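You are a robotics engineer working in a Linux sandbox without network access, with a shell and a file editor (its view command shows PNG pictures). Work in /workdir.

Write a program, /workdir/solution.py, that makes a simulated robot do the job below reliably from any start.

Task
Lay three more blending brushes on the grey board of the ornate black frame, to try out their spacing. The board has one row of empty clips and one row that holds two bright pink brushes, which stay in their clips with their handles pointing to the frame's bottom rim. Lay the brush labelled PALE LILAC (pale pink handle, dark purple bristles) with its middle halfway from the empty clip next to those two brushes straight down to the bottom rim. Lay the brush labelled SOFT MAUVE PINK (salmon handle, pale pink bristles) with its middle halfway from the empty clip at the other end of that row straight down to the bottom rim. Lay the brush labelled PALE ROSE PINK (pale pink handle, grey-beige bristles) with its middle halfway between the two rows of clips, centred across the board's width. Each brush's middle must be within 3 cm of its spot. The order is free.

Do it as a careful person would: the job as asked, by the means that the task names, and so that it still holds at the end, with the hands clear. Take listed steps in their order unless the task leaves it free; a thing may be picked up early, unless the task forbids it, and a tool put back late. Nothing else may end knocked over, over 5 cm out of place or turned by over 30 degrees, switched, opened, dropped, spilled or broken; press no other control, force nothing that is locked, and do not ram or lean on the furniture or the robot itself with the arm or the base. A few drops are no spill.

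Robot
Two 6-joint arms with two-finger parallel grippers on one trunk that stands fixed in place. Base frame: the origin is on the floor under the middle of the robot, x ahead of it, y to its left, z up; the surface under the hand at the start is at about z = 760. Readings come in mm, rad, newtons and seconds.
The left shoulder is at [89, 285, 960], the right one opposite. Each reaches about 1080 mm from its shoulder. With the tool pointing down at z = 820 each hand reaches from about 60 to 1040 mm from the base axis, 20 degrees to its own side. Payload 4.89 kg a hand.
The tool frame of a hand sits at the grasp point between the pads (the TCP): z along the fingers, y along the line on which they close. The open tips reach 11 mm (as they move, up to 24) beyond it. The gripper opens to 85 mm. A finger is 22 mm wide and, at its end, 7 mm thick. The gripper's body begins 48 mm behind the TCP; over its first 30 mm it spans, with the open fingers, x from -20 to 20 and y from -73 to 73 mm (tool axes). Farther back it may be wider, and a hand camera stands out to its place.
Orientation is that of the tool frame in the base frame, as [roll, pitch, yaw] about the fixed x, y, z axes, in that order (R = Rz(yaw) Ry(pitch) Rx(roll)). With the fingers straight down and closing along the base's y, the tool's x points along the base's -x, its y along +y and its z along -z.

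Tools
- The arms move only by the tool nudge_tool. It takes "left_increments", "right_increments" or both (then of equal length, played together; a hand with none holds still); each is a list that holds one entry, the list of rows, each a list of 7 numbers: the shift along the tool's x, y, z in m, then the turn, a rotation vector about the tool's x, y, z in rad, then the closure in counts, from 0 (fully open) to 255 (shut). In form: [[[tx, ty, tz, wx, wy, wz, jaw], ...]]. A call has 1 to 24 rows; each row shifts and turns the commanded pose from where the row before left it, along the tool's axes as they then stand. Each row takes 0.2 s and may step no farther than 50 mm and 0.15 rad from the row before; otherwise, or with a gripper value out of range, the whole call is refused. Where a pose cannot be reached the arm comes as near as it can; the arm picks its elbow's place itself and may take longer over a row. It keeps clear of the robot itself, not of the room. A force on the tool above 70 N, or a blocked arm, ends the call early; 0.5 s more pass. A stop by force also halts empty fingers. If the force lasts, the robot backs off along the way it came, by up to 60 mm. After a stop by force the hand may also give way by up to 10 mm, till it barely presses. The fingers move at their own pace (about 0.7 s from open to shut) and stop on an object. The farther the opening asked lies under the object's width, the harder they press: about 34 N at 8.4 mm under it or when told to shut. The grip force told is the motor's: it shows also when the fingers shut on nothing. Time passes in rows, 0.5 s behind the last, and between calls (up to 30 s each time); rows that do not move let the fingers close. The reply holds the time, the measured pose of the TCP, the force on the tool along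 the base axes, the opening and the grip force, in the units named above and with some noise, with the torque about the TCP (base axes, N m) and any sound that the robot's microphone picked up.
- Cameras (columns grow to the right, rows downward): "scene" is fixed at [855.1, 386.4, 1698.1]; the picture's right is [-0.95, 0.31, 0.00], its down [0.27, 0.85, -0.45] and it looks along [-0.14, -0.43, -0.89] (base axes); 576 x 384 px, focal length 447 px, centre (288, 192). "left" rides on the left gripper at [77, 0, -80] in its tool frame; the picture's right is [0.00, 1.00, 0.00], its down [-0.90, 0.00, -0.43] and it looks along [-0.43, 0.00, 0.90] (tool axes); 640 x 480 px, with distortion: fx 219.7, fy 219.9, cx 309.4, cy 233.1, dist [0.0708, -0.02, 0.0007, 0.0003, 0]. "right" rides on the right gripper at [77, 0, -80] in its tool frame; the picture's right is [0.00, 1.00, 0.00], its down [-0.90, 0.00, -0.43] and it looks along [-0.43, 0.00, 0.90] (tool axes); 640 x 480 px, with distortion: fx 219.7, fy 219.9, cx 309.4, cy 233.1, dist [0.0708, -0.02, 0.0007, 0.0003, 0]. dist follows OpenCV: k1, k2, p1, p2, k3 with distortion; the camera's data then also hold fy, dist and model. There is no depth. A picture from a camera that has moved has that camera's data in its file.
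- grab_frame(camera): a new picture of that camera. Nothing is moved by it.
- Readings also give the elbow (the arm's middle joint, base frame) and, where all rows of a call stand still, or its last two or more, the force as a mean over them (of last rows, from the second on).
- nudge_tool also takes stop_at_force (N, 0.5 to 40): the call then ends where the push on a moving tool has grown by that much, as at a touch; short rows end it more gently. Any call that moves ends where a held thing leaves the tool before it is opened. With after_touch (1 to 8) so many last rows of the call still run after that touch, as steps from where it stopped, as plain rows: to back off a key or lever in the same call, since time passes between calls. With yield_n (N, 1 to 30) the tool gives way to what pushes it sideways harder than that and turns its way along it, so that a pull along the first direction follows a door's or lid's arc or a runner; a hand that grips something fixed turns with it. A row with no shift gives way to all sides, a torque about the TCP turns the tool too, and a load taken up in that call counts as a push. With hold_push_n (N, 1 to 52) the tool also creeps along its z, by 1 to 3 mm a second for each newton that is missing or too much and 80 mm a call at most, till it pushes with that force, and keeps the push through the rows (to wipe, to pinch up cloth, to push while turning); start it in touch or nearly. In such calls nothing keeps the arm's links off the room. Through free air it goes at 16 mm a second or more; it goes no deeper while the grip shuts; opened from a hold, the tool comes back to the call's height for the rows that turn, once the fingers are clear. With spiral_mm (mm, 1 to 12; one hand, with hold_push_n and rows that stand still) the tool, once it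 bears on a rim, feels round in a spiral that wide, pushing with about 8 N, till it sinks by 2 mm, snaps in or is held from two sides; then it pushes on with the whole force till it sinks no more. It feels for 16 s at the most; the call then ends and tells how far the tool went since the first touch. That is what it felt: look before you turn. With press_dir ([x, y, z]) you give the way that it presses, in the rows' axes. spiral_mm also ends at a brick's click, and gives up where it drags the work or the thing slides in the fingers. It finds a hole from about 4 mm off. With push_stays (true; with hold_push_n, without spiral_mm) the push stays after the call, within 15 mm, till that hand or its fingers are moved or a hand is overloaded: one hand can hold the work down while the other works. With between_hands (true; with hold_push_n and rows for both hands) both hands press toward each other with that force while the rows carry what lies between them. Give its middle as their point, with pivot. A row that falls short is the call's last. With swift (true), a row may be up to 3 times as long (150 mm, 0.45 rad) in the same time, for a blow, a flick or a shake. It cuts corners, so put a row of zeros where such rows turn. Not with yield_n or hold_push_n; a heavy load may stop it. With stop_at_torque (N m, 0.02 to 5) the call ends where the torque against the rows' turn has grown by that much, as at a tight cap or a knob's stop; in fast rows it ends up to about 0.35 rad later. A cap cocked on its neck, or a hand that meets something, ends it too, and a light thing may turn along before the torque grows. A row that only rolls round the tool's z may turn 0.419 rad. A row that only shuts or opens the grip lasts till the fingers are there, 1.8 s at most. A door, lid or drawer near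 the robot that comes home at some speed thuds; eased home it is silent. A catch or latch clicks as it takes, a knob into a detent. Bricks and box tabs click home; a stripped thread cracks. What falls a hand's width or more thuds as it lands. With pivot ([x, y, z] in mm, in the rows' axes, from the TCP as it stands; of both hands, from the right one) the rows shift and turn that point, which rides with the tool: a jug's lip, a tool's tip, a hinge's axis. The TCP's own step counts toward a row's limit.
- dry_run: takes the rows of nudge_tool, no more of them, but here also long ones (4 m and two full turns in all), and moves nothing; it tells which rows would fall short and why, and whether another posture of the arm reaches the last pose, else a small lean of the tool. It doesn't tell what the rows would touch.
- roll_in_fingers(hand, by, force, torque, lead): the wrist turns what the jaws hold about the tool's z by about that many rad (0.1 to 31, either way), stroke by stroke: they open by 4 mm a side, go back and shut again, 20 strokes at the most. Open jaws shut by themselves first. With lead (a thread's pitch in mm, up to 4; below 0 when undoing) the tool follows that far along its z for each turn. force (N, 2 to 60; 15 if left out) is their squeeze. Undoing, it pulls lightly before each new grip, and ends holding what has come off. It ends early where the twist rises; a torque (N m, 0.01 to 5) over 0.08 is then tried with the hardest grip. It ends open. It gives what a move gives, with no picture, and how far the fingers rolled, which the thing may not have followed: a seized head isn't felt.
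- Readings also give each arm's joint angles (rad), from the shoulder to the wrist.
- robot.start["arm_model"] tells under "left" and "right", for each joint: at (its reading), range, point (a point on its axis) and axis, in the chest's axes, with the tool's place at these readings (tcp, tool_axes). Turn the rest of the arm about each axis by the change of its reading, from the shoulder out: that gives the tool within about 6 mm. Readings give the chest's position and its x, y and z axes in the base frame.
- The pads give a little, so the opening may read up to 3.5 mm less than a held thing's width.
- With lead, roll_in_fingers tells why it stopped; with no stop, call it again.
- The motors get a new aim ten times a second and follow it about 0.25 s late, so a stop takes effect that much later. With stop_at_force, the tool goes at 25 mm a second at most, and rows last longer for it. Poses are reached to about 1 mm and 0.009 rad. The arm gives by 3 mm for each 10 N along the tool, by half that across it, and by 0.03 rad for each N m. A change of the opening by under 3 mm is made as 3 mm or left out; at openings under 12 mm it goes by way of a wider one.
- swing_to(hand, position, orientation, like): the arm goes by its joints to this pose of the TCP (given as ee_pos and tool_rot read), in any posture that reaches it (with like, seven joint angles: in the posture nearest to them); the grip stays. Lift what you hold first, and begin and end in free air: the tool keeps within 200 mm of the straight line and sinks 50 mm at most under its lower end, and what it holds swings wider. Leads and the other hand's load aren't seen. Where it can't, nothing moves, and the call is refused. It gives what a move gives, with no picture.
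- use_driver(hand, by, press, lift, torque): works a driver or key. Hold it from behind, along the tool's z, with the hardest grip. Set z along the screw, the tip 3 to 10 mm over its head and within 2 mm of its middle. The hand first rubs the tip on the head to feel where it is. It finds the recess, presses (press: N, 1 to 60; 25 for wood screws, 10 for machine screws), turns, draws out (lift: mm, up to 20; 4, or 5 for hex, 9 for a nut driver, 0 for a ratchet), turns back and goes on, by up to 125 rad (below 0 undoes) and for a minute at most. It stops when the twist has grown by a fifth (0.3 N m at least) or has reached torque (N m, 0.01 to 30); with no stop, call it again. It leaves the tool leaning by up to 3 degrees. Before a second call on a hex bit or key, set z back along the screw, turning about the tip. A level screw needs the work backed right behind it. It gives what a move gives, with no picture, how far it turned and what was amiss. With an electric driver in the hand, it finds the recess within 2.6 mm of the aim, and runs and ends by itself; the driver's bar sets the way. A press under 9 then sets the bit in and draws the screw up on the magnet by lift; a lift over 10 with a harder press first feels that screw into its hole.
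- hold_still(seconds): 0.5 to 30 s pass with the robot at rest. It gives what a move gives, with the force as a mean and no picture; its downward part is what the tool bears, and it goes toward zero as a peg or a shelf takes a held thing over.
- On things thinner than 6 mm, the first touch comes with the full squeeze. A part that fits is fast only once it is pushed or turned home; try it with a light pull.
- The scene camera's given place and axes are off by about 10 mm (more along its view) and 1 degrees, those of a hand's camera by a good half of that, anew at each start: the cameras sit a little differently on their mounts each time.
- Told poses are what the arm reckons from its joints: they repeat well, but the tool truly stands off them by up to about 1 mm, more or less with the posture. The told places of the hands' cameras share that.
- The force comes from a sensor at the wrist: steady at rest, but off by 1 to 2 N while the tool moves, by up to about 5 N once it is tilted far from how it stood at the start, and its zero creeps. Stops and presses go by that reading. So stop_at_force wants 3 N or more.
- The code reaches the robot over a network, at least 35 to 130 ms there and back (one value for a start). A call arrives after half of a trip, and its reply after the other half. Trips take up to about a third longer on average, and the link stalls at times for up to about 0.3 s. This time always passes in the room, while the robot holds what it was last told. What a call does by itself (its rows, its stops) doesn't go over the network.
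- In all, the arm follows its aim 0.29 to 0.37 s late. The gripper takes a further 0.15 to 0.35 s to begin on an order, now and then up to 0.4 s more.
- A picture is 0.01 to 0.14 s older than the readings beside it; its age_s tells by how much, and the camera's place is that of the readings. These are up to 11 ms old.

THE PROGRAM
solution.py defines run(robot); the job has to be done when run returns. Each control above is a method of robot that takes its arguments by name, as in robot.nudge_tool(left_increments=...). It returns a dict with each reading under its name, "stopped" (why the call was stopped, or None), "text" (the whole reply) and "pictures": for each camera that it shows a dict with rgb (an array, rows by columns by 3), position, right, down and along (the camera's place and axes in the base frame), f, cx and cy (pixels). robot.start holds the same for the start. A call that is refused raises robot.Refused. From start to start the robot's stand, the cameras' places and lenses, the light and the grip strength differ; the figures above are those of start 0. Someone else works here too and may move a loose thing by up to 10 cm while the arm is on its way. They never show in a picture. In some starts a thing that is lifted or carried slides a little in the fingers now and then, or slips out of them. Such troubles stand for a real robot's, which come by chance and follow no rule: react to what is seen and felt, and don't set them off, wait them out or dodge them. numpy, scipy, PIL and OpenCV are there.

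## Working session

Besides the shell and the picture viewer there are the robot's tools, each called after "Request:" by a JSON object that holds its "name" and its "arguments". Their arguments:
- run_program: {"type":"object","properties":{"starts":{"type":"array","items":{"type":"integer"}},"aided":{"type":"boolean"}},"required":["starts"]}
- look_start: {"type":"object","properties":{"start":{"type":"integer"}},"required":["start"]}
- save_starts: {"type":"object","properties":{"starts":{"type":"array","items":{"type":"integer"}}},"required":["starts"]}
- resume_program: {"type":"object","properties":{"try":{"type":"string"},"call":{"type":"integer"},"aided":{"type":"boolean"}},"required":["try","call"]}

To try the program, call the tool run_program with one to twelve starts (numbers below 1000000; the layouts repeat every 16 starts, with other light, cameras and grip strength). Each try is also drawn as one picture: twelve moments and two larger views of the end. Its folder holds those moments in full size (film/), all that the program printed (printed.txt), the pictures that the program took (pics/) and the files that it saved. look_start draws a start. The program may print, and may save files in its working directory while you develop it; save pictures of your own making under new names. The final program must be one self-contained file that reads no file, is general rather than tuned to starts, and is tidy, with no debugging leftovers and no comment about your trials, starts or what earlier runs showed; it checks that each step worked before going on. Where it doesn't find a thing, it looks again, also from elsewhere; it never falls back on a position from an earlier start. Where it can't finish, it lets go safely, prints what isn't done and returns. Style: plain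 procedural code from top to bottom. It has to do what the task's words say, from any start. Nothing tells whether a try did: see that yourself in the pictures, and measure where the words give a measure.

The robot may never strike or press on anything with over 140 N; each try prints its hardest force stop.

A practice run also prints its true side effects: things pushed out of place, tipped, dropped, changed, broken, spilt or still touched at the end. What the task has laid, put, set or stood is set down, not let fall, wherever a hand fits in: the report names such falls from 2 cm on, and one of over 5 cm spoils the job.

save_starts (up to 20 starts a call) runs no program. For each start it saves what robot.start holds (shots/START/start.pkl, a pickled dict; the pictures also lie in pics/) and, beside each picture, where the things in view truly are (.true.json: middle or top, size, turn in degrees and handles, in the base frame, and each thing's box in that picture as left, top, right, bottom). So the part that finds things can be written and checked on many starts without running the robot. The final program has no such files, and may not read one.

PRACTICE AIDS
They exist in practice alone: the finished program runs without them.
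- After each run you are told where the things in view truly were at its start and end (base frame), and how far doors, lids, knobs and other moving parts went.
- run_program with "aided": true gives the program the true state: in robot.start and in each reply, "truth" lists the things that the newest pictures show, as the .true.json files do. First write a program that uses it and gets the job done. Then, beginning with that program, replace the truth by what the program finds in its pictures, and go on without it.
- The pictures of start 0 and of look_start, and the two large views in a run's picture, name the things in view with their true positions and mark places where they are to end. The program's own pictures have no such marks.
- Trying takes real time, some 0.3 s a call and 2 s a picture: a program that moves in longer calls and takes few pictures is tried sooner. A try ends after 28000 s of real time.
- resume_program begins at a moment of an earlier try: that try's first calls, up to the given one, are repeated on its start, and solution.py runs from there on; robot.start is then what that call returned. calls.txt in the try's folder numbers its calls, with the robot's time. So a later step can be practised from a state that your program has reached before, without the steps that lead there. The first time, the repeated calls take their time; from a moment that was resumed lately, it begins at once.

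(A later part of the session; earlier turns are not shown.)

```bash
cd /workdir; cat dev/p1.py
```

```text
"""Lay three labelled blending brushes on the grey board of the ornate frame.

Lengths are in mm and angles in rad. A brush's pose is [x, y, z, yaw, pitch, roll]:
the middle of its axis, the way from its handle to its head, and how far it has
rolled from lying bristles up. Places on the board are (u, v): u up from the
bottom rim, v to the left of the centre line.
"""
import itertools

import cv2
import numpy as np
from scipy import ndimage
from scipy.optimize import differential_evolution, least_squares
from scipy.spatial.transform import Rotation

TABLE_Z = 760.0

# A blending brush: half width and half thickness at stations along its axis.
STATIONS = [-74.5, -73, -70, -62, -52, -42, -32, -22, -12, 0, 12, 24, 37, 40, 46, 56, 66, 72, 74.5]
HALF_WIDTH = [0.5, 3.4, 5.9, 8.2, 9.9, 10.4, 10.1, 9.1, 7.2, 4.8, 3.7, 3.2, 3.2, 6.3, 10.3, 12.2, 10.3, 6.3, 0.5]
HALF_THICK = [0.5, 2.0, 3.2, 4.5, 5.3, 5.6, 5.4, 4.9, 4.2, 3.4, 2.9, 2.7, 2.7, 4.0, 5.0, 5.3, 5.0, 3.5, 0.5]
HALF_LENGTH = 74.5
HEAD_START, HEAD_MIDDLE, HEAD_TOP = 37.0, 56.0, 18.0
AXIS_HEIGHT, LABEL_HEIGHT = 5.5, 10.5
LABEL_MIDDLE, LABEL_HALF = -40.0, (29.0, 4.2)

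# How far a fit may change a brush's pose: along, across, up, yaw and pitch.
LEEWAY_FREE = np.array([8, 4.5, 10, 0.055, 0.17])
LEEWAY_LEVEL = np.array([8, 3, 0.1, 0.045, 0.002])
LEEWAY_FINE = np.array([3, 0.7, 4, 0.012, 0.06])
LEEWAY_HELD = np.array([8, 0.4, 0.3, 0.008, 0.02])

# Colours as tints (see tints()): the handle's red and blue, the bristles' red, blue and lightness.
LILAC, MAUVE, ROSE = "PALE LILAC", "SOFT MAUVE PINK", "PALE ROSE PINK"
COLOURS = {
    ROSE: (0.068, -0.013, 0.035, -0.025, 0.79),
    MAUVE: (0.147, -0.04, 0.093, 0.01, 0.75),
    LILAC: (0.112, 0.093, 0.20, 0.147, 0.31),
}
COLOUR_SPREAD = np.array([0.025, 0.025, 0.05, 0.045, 0.25])

# The frame and its clips (half sizes along u and v).
BOARD_HEIGHT, FRAME_HEIGHT, FRAME_WIDTH = 9.0, 18.0, 70.0
CLIP_PLATE, CLIP_TONGUE, CLIP_HEIGHT = (12.0, 8.0), (4.0, 10.0), 12.0

# The gripper and how it is moved.
SIDE = {"left": 1, "right": -1}
WIDE_OPEN, TIP_REACH, FINGER_HALF_WIDTH, FINGER_THICK = 85.0, 24.0, 11.0, 7.0
GRIP_STATIONS = (0, 6, 12, 20, -8, -18, -28, -38, -48, 41, 54)
TOUCH_FORCE = 4.0
CARRY_Z = TABLE_Z + 42
TILTS, LEAN = np.radians([0, 10, 18, 25]), np.radians(28)
PLAN_RADIUS = 19.5


# ------------------------------------------------------------------ pictures

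def heading(yaw, pitch=0.0, roll=0.0):
    """Columns: forward, left and up of something turned by yaw, nose up by pitch, left side up by roll."""
    (cy, cp, cr), (sy, sp, sr) = np.cos([yaw, pitch, roll]), np.sin([yaw, pitch, roll])
    unrolled = np.array([[cy * cp, -sy, -cy * sp], [sy * cp, cy, -sy * sp], [sp, 0, cp]])
    return unrolled @ [[1, 0, 0], [0, cr, -sr], [0, sr, cr]]


def wrap(angle):
    return (angle + np.pi) % (2 * np.pi) - np.pi


def tints(rgb):
    """Red over green, blue over green and lightness, with the colour cast taken out."""
    img = cv2.GaussianBlur(np.asarray(rgb, np.float32), (0, 0), 0.6)
    px = img[::3, ::3].reshape(-1, 3)
    level = max(np.percentile(px[:, 1], 85), 10.0)
    plain = px[(px[:, 1] > 0.5 * level) & (px.max(1) < 250) & (np.ptp(px, axis=1) < 0.25 * px[:, 1])]
    if len(plain) > 100:
        img = img / np.median(plain / plain[:, 1:2], axis=0)
    r, g, b = np.moveaxis(img / level, 2, 0)
    return np.dstack([(r - g) / (r + g + 0.15), (b - g) / (b + g + 0.15), (r + g + b) / 3]).astype(np.float32)


def make_view(picture, tool=None):
    """A picture with its camera; tool is (place, axes, opening) of the gripper it rides on."""
    u, _, vt = np.linalg.svd(np.array([picture["right"], picture["down"], picture["along"]], float).T)
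    lens = np.array([[picture["f"], 0, picture["cx"] - 0.5],
                     [0, picture.get("fy", picture["f"]), picture["cy"] - 0.5], [0, 0, 1.0]])
    return {"tints": tints(picture["rgb"]), "place": np.array(picture["position"], float), "axes": u @ vt,
            "lens": lens, "dist": np.array(picture.get("dist", np.zeros(5)), float), "tool": tool}


def remount(view, error):
    """The view with its camera shifted and turned by the error of its mount."""
    return dict(view, place=view["place"] + view["axes"] @ error[:3],
                axes=view["axes"] @ Rotation.from_rotvec(error[3:]).as_matrix())


def project(view, points):
    q = (points - view["place"]) @ view["axes"]
    x, y = (np.clip(q[..., i] / np.maximum(q[..., 2], 1.0), -3, 3) for i in (0, 1))
    k1, k2, p1, p2, k3 = view["dist"]
    r2 = x * x + y * y
    radial = 1 + r2 * (k1 + r2 * (k2 + r2 * k3))
    bent = np.stack([x * radial + 2 * p1 * x * y + p2 * (r2 + 2 * x * x),
                     y * radial + 2 * p2 * x * y + p1 * (r2 + 2 * y * y)], -1)
    pixels = bent * np.diag(view["lens"])[:2] + view["lens"][:2, 2]
    pixels[r2 > 3.2] = -9
    return pixels


def rays(view, pixels):
    flat = cv2.undistortPoints(pixels.reshape(-1, 1, 2), view["lens"], view["dist"]).reshape(-1, 2)
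    return np.c_[flat, np.ones(len(flat))] @ view["axes"].T


def behind_gripper(view, points):
    """Which points the hand's own fingers and body hide from its camera."""
    place, axes, opening = view["tool"]
    eye = (view["place"] - place) @ axes
    way = (points - view["place"]) @ axes
    tip = np.interp(opening, [25, 60, 85], [24, 20, 11])
    hidden = np.zeros(points.shape[:-1], bool)
    for face in (13.0, -13.0):
        share = (face - eye[0]) / np.minimum(way[..., 0], -1e-3)
        y, z = np.abs(eye[1] + share * way[..., 1]), eye[2] + share * way[..., 2]
        inner = np.interp(z, [-45, -30, -15], [-1, opening / 2 - 14, opening / 2 - 4])
        outer = opening / 2 + np.interp(z, [-50, -15, tip], [70, 28, 12])
        hidden |= (share < 1) & (z < tip + 5) & (y > inner) & (y < outer)
    return hidden


def sample(view, points):
    """The tints at a two-dimensional array of points, and which of them are in sight."""
    pixels = project(view, points).astype(np.float32)
    seen = ((pixels > 2) & (pixels < np.array(view["tints"].shape[1::-1]) - 3)).all(-1)
    if view["tool"] is not None:
        seen &= ~behind_gripper(view, points)
    return cv2.remap(view["tints"], pixels, None, cv2.INTER_LINEAR), seen


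def grid(origin, yaw, along, across):
    """A level grid of points around origin."""
    axes = heading(yaw)
    return np.asarray(origin, float) + along[:, None, None] * axes[:, 0] + across[None, :, None] * axes[:, 1]


def mount_error(views, board):
    """How a hand camera truly sits, from features seen in several views; None if too few agree."""
    centre = np.r_[np.mean([view["place"][:2] for view in views], axis=0), TABLE_Z + LABEL_HEIGHT]
    points = grid(centre, 0.0, np.arange(-200, 280, 0.7), np.arange(-320, 320, 0.7))
    sift = cv2.SIFT_create(3000, contrastThreshold=0.015)
    features = []
    for view in views:
        top, seen = sample(view, points)
        grey = (np.sqrt(np.clip(top[..., 2] / 1.2, 0, 1)) * 255).astype(np.uint8)
        keys, marks = sift.detectAndCompute(grey, cv2.erode(seen.astype(np.uint8), np.ones((15, 15))))
        at = np.array([[k.pt[1] * 0.7, k.pt[0] * 0.7, 0] for k in keys]).reshape(-1, 3) + points[0, 0]
        features.append((at, project(view, at), marks))
    pairs = []
    for i, j in itertools.combinations([k for k, f in enumerate(features) if len(f[0]) > 10], 2):
        (at_i, px_i, marks_i), (at_j, px_j, marks_j) = features[i], features[j]
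        near = (np.abs(at_i[:, None, 0] - at_j[:, 0]) < 25) & (np.abs(at_i[:, None, 1] - at_j[:, 1]) < 25)
        found = cv2.BFMatcher().knnMatch(marks_i, marks_j, k=2, mask=near.astype(np.uint8))
        good = np.array([(m[0].queryIdx, m[0].trainIdx) for m in found
                         if len(m) == 2 and m[0].distance < min(0.7 * m[1].distance, 260)])
        if len(good) > 5:
            pairs.append((i, j, px_i[good[:, 0]], px_j[good[:, 1]]))
    if len(pairs) < 3:
        return None

    def crossings(error):
        fixed = [remount(view, error) for view in views]
        gaps, places = [], []
        for i, j, px_i, px_j in pairs:
            ray_i, ray_j, base = rays(fixed[i], px_i), rays(fixed[j], px_j), fixed[j]["place"] - fixed[i]["place"]
            normal = np.cross(ray_i, ray_j)
            square = (normal ** 2).sum(1)
            gaps.append(normal @ base / np.sqrt(square))
            places.append(fixed[i]["place"] + ray_i * ((np.cross(base, ray_j) * normal).sum(1) / square)[:, None])
        return np.concatenate(gaps), np.concatenate(places)

    # Features beside the frame are mostly letters on the brushes, which fix the height.
    lettering = beyond_board(board, crossings(np.zeros(6))[1]) > FRAME_WIDTH

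    def misses(error):
        gaps, places = crossings(error)
        return np.r_[gaps, 0.4 * (places[lettering, 2] - TABLE_Z - LABEL_HEIGHT)]

    error = robust_fit(misses, np.zeros(6), np.zeros(6), np.array([5, 5, 10, 0.01, 0.01, 0.01]), (6.0, 2.0, 0.7))
    return error if (np.abs(crossings(error)[0]) < 0.8).sum() > 80 else None


def robust_fit(misses, first, prior, spread, scales):
    """Least squares that shrugs off misses far over the scale and stays near the prior."""
    def cost(x, scale):
        miss = misses(x) / scale
        return np.r_[np.sign(miss) * np.sqrt(np.log1p(miss ** 2)), (x - prior) / spread]

    x = np.array(first, float)
    for scale in scales:
        x = least_squares(cost, x, x_scale=spread, args=(scale,), max_nfev=25).x
    return x


def steepest_fall(profiles, offsets, reach):
    """Where each profile falls most over twice `reach` samples, and by how much."""
    smooth = ndimage.gaussian_filter1d(profiles, reach / 2, axis=1, mode="nearest")
    fall = smooth[:, :-2 * reach] - smooth[:, 2 * reach:]
    inner = offsets[reach:-reach]
    best = np.argmax(fall * (1 - 0.3 * (inner / inner[-1]) ** 2), axis=1)
    return inner[best], fall[np.arange(len(best)), best]


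# ----------------------------------------------------------------- the board

def on_board(board, u, v, height=0.0):
    return board["origin"] + heading(board["yaw"]) @ [u, v, height]


def to_board(board, points):
    return (points - board["origin"]) @ heading(board["yaw"])


def beyond_board(board, points):
    """How far points lie outside the board's outline (below 0: inside it)."""
    local = to_board(board, points)
    return np.maximum(np.abs(local[..., 0] - board["length"] / 2) - board["length"] / 2,
                      np.abs(local[..., 1]) - board["width"] / 2)


def extent(values):
    """The range over which values lie at least half as densely as they mostly do."""
    counts, edges = np.histogram(values, np.arange(values.min() - 7, values.max() + 9, 2.0))
    dense = np.flatnonzero(ndimage.uniform_filter1d(counts, 3) > np.median(counts) / 2)
    return edges[dense[0]], edges[dense[-1] + 1]


def find_board(views):
    """The light rectangle inside a black rim; its bottom is the end with the bright pink handles."""
    points = grid([0, 0, TABLE_Z + BOARD_HEIGHT], 0.0, np.arange(400, 1350, 2.0), np.arange(-600, 600, 2.0))
    total, count = np.zeros(points.shape), np.zeros(points.shape[:2])
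    for view in views:
        top, seen = sample(view, points)
        total += top * seen[..., None]
        count += seen
    top = total / np.maximum(count, 1)[..., None]
    pink = (top[..., 0] > 0.22) & (top[..., 1] > 0.02)
    light = ((top[..., 2] > 0.33) | pink).astype(np.uint8)
    black = (count > 0) & (light == 0)
    patches, n = ndimage.label(cv2.morphologyEx(light, cv2.MORPH_OPEN,
                                                cv2.getStructuringElement(cv2.MORPH_ELLIPSE, (15, 15))))
    best, best_share = None, 0.75
    for k in range(1, n + 1):
        if not 7000 < (patches == k).sum() < 35000:
            continue
        patch = ndimage.binary_fill_holes(ndimage.binary_dilation(patches == k, iterations=3, mask=light > 0))
        handles = pink & ndimage.binary_dilation(patch, iterations=5)
        if handles.sum() < 100:
            continue
        soft = ndimage.gaussian_filter(patch.astype(float), 3)
        slope = (np.gradient(soft, axis=0) + 1j * np.gradient(soft, axis=1))[ndimage.minimum_filter(count, 15) > 0]
        square = np.angle((np.abs(slope) * np.exp(4j * np.angle(slope))).sum()) / 4
        yaws = wrap(square + np.arange(4) * np.pi / 2)
        sizes = [extent(points[patch] @ heading(yaw)[:, 0]) for yaw in yaws]
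        turn = int(np.ptp(sizes[1]) > np.ptp(sizes[0]))
        if points[handles].mean(0) @ heading(yaws[turn])[:, 0] > np.mean(sizes[turn]):
            turn += 2
        along, across = sizes[turn], sizes[(turn + 1) % 4]
        board = {"origin": heading(yaws[turn]) @ [along[0], np.mean(across), TABLE_Z + BOARD_HEIGHT],
                 "yaw": yaws[turn], "length": np.ptp(along), "width": np.ptp(across)}
        rim = (np.abs(beyond_board(board, points) - 9) < 6) & (count > 0)
        if rim.sum() > 500 and black[rim].mean() > best_share:
            best, best_share = board, black[rim].mean()
    return best


def fit_board(views, board, resize):
    """Snap the board's outline to the rim's inner edge; also tells what share of the edge agreed."""
    along = np.linspace(0.03, 0.97, 40)
    ones = np.ones_like(along)
    u = np.r_[0 * ones, ones, along, along]
    v = np.r_[along, along, 0 * ones, ones] - 0.5
    outward = np.repeat([[-1.0, 0, 0], [1, 0, 0], [0, -1, 0], [0, 1, 0]], len(along), axis=0)

    def outline(x):
        return x[:3] + np.c_[u * x[4], v * x[5], 0 * u] @ heading(x[3]).T

    x = prior = np.r_[board["origin"], board["yaw"], board["length"], board["width"]]
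    spread = np.array([30, 30, 1e-3, 0.1, 60, 60] if resize else [3, 3, 1e-3, 0.01, 1e-3, 1e-3])
    share = 0.0
    for span in (14.0, 5.0) if resize else (6.0,):
        offsets = np.linspace(-span, span, 57)
        edge, normal = outline(x), outward @ heading(x[3]).T
        index, goal, in_sight = [], [], 0
        for view in views:
            top, seen = sample(view, edge[:, None] + offsets[:, None] * normal[:, None])
            usable = seen.all(1) & (top[..., 0].max(1) < 0.07)
            shift, fall = steepest_fall(top[..., 2], offsets, 6)
            keep = np.flatnonzero(usable & (fall > 0.1) & (top[:, -8:, 2].min(1) < 0.3))
            index.extend(keep)
            goal.extend(edge[keep] + shift[keep, None] * normal[keep])
            in_sight += usable.sum()
        if len(index) < 12:
            return board, 0.0

        def misses(x):
            return ((outline(x)[index] - goal) * normal[index]).sum(1)

        x = robust_fit(misses, x, prior, spread, (span / 3, 1.0))
        share = (np.abs(misses(x)) < 2.5).sum() / in_sight
    return dict(board, origin=x[:3], yaw=x[3], length=x[4], width=x[5]), share


def find_clips(views, board, brushes):
    """The (u, v) of the clips that no brush covers, by the outline of their plates."""
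    step = 0.5
    us, vs = np.arange(5, board["length"] - 5, step), np.arange(5, board["width"] - 5, step) - board["width"] / 2
    points = grid(on_board(board, 0, 0, 0.7), board["yaw"], us, vs)
    edges, weight = np.zeros((2,) + points.shape[:2]), np.zeros(points.shape[:2])
    for view in views:
        top, seen = sample(view, points)
        way = view["place"] - points
        worth = ndimage.minimum_filter(seen, 9) * way[..., 2] / np.linalg.norm(way, axis=-1) ** 2
        shade = np.log(top[..., 2] + 0.05)
        edges[0] += worth * np.minimum(np.abs(ndimage.gaussian_filter(shade, (1.2, 3), (1, 0))) / 0.03, 1)
        edges[1] += worth * np.minimum(np.abs(ndimage.gaussian_filter(shade, (3, 1.2), (0, 1))) / 0.03, 1)
        weight += worth
    edges /= np.maximum(weight, 1e-9)
    nu, nv = (round(half / step) for half in CLIP_PLATE)
    ends = ndimage.uniform_filter1d(edges[0], 2 * nv + 1, axis=1)
    sides = ndimage.uniform_filter1d(edges[1], 2 * nu + 1, axis=0)
    score = np.zeros(weight.shape)
    score[nu:-nu, nv:-nv] = np.abs(ends[:-2 * nu, nv:-nv] * ends[2 * nu:, nv:-nv]
                                   * sides[nu:-nu, :-2 * nv] * sides[nu:-nu, 2 * nv:]) ** 0.25
    for pose in brushes:
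        score[brush_distance(pose, points) < 18] = 0
    clips = []
    while score.max() > 0.25:
        i, j = np.unravel_index(np.argmax(score), score.shape)
        clips.append((us[i], vs[j]))
        score[np.ix_(np.abs(us - us[i]) < 40, np.abs(vs - vs[j]) < 26)] = 0
    return np.array(clips).reshape(-1, 2)


# --------------------------------------------------------------- the brushes

def half_width(s):
    return np.interp(s, STATIONS, HALF_WIDTH)


def half_thick(s):
    return np.interp(s, STATIONS, HALF_THICK)


def brush_distance(pose, points):
    """About how far points lie outside a brush's outline, seen from above."""
    local = (points[..., :2] - pose[:2]) @ heading(pose[3])[:2, :2]
    side, end = np.abs(local[..., 1]) - half_width(local[..., 0]), np.abs(local[..., 0]) - HALF_LENGTH
    return np.where(end > 0, np.hypot(end, np.maximum(side, 0)), side)


def overlaps(pose, other):
    """Whether two poses are those of one and the same brush."""
    axis = pose[:3] + np.outer(np.linspace(-60, 30, 10), heading(pose[3])[:, 0])
    return (brush_distance(other, axis) < 2).mean() >= 0.5


def handle_likeness(top, handle):
    """How much these tints are those of the handle, from 0 to 1."""
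    size = max(np.hypot(*handle[:2]), 0.01)
    strength = (top[..., 0] * handle[0] + top[..., 1] * handle[1]) / size ** 2
    off_hue = np.abs(top[..., 1] * handle[0] - top[..., 0] * handle[1]) / size
    lit = np.clip((top[..., 2] + top[..., 0] - 0.15) / 0.3, 0, 1)
    return np.interp(strength, [0.2, 1.2, 1.8, 2.8], [0, 1, 1, 0]) * np.interp(off_hue, [0.04, 0.1], [1, 0]) * lit


def rough_brushes(view, centre, radius, handle=None):
    """Level poses at which the picture shows the shape of a handle, the clearest first.

    With a handle's tint given, it may lie on any side; else any reddish or purple one counts that shows its label."""
    step = 1.5
    steps = np.arange(-radius - 80, radius + 80, step)
    points = grid(centre, 0.0, steps, steps)
    top, seen = sample(view, points)
    if handle is None:
        red = top[..., 0] * np.clip((top[..., 2] + top[..., 0] - 0.3) / 0.15, 0, 1) * seen
        nearby = np.clip(ndimage.maximum_filter(red, 7), 0.055, 0.16)
        tinted = np.float32(np.clip((red / nearby - 0.3) / 0.4, 0, 1))
        dark = np.float32(np.clip((0.6 - top[..., 2]) / 0.2, 0, 1) * (1 - tinted) * seen)
    else:
        tinted = np.float32(handle_likeness(top, handle) * seen)
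    patch = np.stack(np.meshgrid(*[np.arange(-58, 59) * step] * 2, indexing="ij"), -1)

    def mean_over(image, zone):
        return np.abs(cv2.filter2D(image, -1, np.float32(zone / zone.sum())))

    yaws = np.radians(np.arange(-180, 180, 4))
    scores = []
    for yaw in yaws:
        s, t = np.moveaxis(patch @ heading(yaw)[:2, :2], 2, 0)
        outside = np.abs(t) - half_width(s)
        neck = (mean_over(tinted, (s > -8) & (s < 34) & (outside < -0.5))
                - mean_over(tinted, (s > -8) & (s < 32) & (outside > 1.5) & (outside < 5.5)))
        if handle is None:
            body = mean_over(tinted, (s > -66) & (s < -12) & (outside < -0.3) & (np.abs(t) > 4.5))
            mark = mean_over(dark, (s > -68) & (s < -18) & (np.abs(t) < 3))
        else:
            body = mean_over(tinted, (s > -HALF_LENGTH) & (s < -12) & (outside < -0.3))
            mark = mean_over(tinted, np.hypot(s + 70, t) < 5) - mean_over(tinted, np.hypot(s + 81, t) < 5)
        scores.append(neck * np.sqrt(body) * (0.6 + 0.4 * mark))
    score, which = np.max(scores, axis=0), np.argmax(scores, axis=0)
    score[np.abs(points[..., :2] - centre[:2]).max(-1) > radius] = 0
    least, most = (0.15, 24) if handle is None else (0.05, 3)
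    poses = []
    while score.max() > least and len(poses) < most:
        at = np.unravel_index(np.argmax(score), score.shape)
        poses.append(np.r_[points[at], yaws[which[at]], 0, 0])
        score[brush_distance(poses[-1], points) < 3] = 0
    return poses


def tints_on_brush(views, pose, along, across, height):
    """What the views show on a patch of the brush at this pose; NaN if it is out of sight."""
    patch = pose[:3] + grid([0, 0, height], 0.0, along, across) @ heading(*pose[3:]).T
    values = np.concatenate([top[seen] for top, seen in (sample(view, patch) for view in views)])
    return values if len(values) > 8 else np.full((1, 3), np.nan)


def brush_colours(views, pose):
    """The colours of the brush at this pose, laid out as in COLOURS. The paler half of the handle may be glare."""
    neck = tints_on_brush(views, pose, np.linspace(-6, 26, 17), np.linspace(-2, 2, 5), 0.0)
    flanks = tints_on_brush(views, pose, np.linspace(-55, -25, 16), np.array([-7.5, -6.5, 6.5, 7.5]), 1.5)
    head = tints_on_brush(views, pose, HEAD_MIDDLE + np.linspace(-7, 9, 7), np.linspace(-4.5, 4.5, 5), HEAD_TOP - 3)
    handle = np.r_[neck, flanks][:, :2]
    deepest = handle[np.argsort(-np.hypot(*handle.T))[:len(handle) // 2]]
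    return np.r_[np.median(deepest, axis=0), np.median(head, axis=0)]


def unlike(colours, others):
    """How far two sets of colours are apart; below 2 they count as the same."""
    n = min(len(colours), len(others))
    return np.linalg.norm(np.nan_to_num(np.subtract(colours[:n], others[:n]) / COLOUR_SPREAD[:n], nan=9))


def silhouette(pose, eye):
    """Points on the outline of handle and neck as seen from eye, and their outward normals."""
    axes = heading(*pose[3:])
    eye = (eye - pose[:3]) @ axes
    s = np.tile(np.arange(-68.0, 34, 3), 2)
    side = np.repeat([1.0, -1.0], len(s) // 2)
    ny, nz = side * eye[2] / np.hypot(*eye[1:]), -side * eye[1] / np.hypot(*eye[1:])
    a, b = half_width(s), half_thick(s)
    size = np.hypot(a * ny, b * nz)
    points, normals = np.c_[s, a * a * ny / size, b * b * nz / size], np.c_[0 * s, ny, nz]
    tip_centre, tip_size = np.array([4 - HALF_LENGTH, 0, 0]), np.array([4.5, 5.2, 3.0])
    sight = (eye - tip_centre) / np.linalg.norm(eye - tip_centre)
    tip_normals = np.array([[-1.0, t, 0] for t in np.linspace(-0.4, 0.4, 9)])
    tip_normals -= np.outer(tip_normals @ sight, sight)
    tip_normals /= np.linalg.norm(tip_normals, axis=1, keepdims=True)
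    tips = tip_centre + tip_size ** 2 * tip_normals / np.linalg.norm(tip_size * tip_normals, axis=1, keepdims=True)
    return pose[:3] + np.r_[points, tips] @ axes.T, np.r_[normals, tip_normals] @ axes.T


def shifted(pose, change):
    """The pose changed along, across and above its axis, in yaw and in pitch."""
    return pose + np.r_[heading(pose[3], pose[4]) @ change[:3], change[3:], 0]


def shift_onto_brush(view, pose, handle, leeway):
    """The change of the pose with which its outline best encloses the handle's tint in this view."""
    edge, normal = silhouette(pose, view["place"])
    axes = heading(pose[3], pose[4])
    s = (edge - pose[:3]) @ axes[:, 0]
    tries = leeway * list(itertools.product(np.linspace(-2.5, 2.5, 21), np.linspace(-2, 2, 13), [0],
                                            np.linspace(-2, 2, 7), [0]))
    moved = edge + tries[:, None, :1] * axes[:, 0] + (tries[:, 1:2] + tries[:, 3:4] * s)[..., None] * axes[:, 1]
    (inside, seen), (outside, _) = sample(view, moved - 1.3 * normal), sample(view, moved + 1.5 * normal)
    return tries[np.argmax(((handle_likeness(inside, handle) - handle_likeness(outside, handle)) * seen).sum(1))]


def fit_brush(views, pose, handle, leeway):
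    """Snap a pose to the handle's edges; also tells the share of the outline that agrees, in the worst view."""
    changes = [shift_onto_brush(view, pose, handle, leeway) for view in views]
    share = 0.0
    for span, scales in ((5.0, (5.0, 1.7)), (3.0, (1.0,)), (2.4, (0.8,))):
        offsets = np.arange(-span, span + 0.1, 0.2)
        edges, in_sight = [], []
        for view, change in zip(views, changes):
            edge, normal = silhouette(shifted(pose, change), view["place"])
            top, seen = sample(view, edge[:, None] + offsets[:, None] * normal[:, None])
            shift, fall = steepest_fall(handle_likeness(top, handle), offsets, 5)
            keep = seen.all(1) & (fall > 0.15)
            if keep.sum() < 8:
                return pose, 0.0
            edges.append((view["place"], keep, (edge + shift[:, None] * normal)[keep], normal[keep]))
            in_sight.append(max(seen.all(1).sum(), 30))

        def misses(x):
            return [((silhouette(shifted(pose, x), eye)[0][keep] - goal) * normal).sum(1)
                    for eye, keep, goal, normal in edges]

        change = robust_fit(lambda x: np.concatenate(misses(x)), np.mean(changes, axis=0), np.zeros(5), leeway, scales)
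        changes = [change] * len(views)
        share = min((np.abs(miss) < 1).sum() / count for miss, count in zip(misses(change), in_sight))
    return shifted(pose, changes[0]), share


def find_brushes(views, centre, radius):
    """The poses of the brushes that lie flat around centre, as all the views agree; the clearest first."""
    fits = []
    for rough in rough_brushes(views[0], centre, radius):
        handle = brush_colours(views[:1], rough)
        if handle[0] > 0.03:
            fits.append(fit_brush(views, rough, handle, LEEWAY_FREE if len(views) > 1 else LEEWAY_LEVEL))
    poses = []
    for pose, share in sorted(fits, key=lambda fit: -fit[1]):
        if share > 0.45 and not any(overlaps(pose, other) for other in poses):
            poses.append(pose)
    return poses


def resemblance(view, poses, name):
    """How well the view shows the named brush at each pose (up to 1): handle, label, bristles and none beside them."""
    axes = Rotation.from_euler("ZYX", poses[:, 3:] * [1, -1, 1]).as_matrix()
    eye = np.einsum("ni,nij->nj", view["place"] - poses[:, :3], axes)
    ahead, left, up = (eye / np.hypot(eye[:, 1:2], eye[:, 2:])).T[..., None]
    s, t = (each.ravel() for each in np.meshgrid(np.arange(-80.0, 84, 4), np.arange(-18, 19, 1.5)))
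    across = up * axes[..., 1] - left * axes[..., 2]
    top, seen = sample(view, poses[:, None, :3] + s[:, None] * axes[:, None, :, 0] + t[:, None] * across[:, None])

    def within(offset, half, blur=2.0):
        return np.clip((half - np.abs(offset)) / blur + 0.5, 0, 1)

    body = within(t, np.hypot(half_width(s) * up, half_thick(s) * left)) * within(s, HALF_LENGTH, 4)
    label = within(t + half_thick(s) * left, LABEL_HALF[1] * up) * within(s - LABEL_MIDDLE, LABEL_HALF[0], 4)
    tuft = np.hypot((s - HEAD_MIDDLE + 12 * up * ahead) / 19, (t + 11 * left) / np.hypot(12 * up, 7 * left))
    bristles = within(tuft, 1, 0.15) * (1 - body * (up < 0.5))
    glare = np.clip(top[..., 2:] / 0.8, 1, 1.5) ** [2, 2, 0]
    alike = np.minimum(handle_likeness(top * glare, COLOURS[name]) / 0.6, 1) * np.clip(top[..., 2] / 0.2 - 1.75, 0, 1)
    bristly = np.exp(-(((top - COLOURS[name][2:]) / COLOUR_SPREAD[2:]) ** 2).sum(-1) / 4)
    expected = body * (1 - label) * (1 - bristles) + 0.6 * bristles
    shown = alike * (1 - bristles) + 0.6 * bristles * np.maximum(bristly, alike * left ** 2)
    weight = within(t, half_width(s) + 4) * seen
    return 2 * (weight * expected * shown).sum(1) / ((weight * (expected ** 2 + shown ** 2)).sum(1) + 20)


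def match_brush(views, rough, rolls, name):
    """The pose near a rough one, rolled and propped in any way, that resembles the named brush most; and how much."""
    eye, axes = views[0]["place"], heading(rough[3])

    def poses(x):
        along, roll, across, z = x[0], x[1], x[2:4], x[4:]
        ends = rough[:3] + (along + [[-50], [50]])[..., None] * axes[:, 0] + across[..., None] * axes[:, 1]
        ends = eye + (ends - eye) * ((z - eye[2]) / (rough[2] - eye[2]))[..., None]
        way = (ends[1] - ends[0]).T
        return np.c_[ends.mean(0), np.arctan2(way[1], way[0]), np.arctan2(way[2], np.hypot(*way[:2])), wrap(roll)]

    bounds = [(-40, 40), rolls] + [(-9, 9)] * 2 + [(TABLE_Z + 2, TABLE_Z + 38)] * 2
    best = differential_evolution(lambda x: -np.mean([resemblance(view, poses(x), name) for view in views], axis=0),
                                  bounds, popsize=6, maxiter=40, mutation=(0.4, 0.8), seed=0, polish=False,
                                  vectorized=True, updating="deferred")
    return poses(best.x[:, None])[0], -best.fun


def is_brush(views, pose, name):
    """Whether the named brush lies at this pose; its bristles' colour counts only if they face up."""
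    colours = brush_colours(views, pose)[:5 if abs(pose[5]) < 1 else 2]
    faces = np.array([pose, pose + [0, 0, 0, 0, 0, np.pi]])
    this_face, other_face = np.mean([resemblance(view, faces, name) for view in views], axis=0)
    return unlike(colours, COLOURS[name]) < 2 and this_face > max(0.68, other_face - 0.02)


def find_loose(views, centre, radius, name):
    """The pose of the named brush, whichever side it has come to lie on; None if it is not there."""
    matches = [match_brush(views, rough + [0, 0, 0, turn, 0, 0], rolls, name)
               for rough in rough_brushes(views[0], centre, radius, COLOURS[name])
               for turn, rolls in itertools.product((0, np.pi), ((-3.3, -1), (-1, 1), (1, 3.3)))]
    for pose, score in sorted(matches, key=lambda match: -match[1]):
        if score > 0.8:
            pose, share = fit_brush(views, pose, COLOURS[name], LEEWAY_FINE)
            if share > 0.45 and is_brush(views, pose, name):
                return pose
    return None
```

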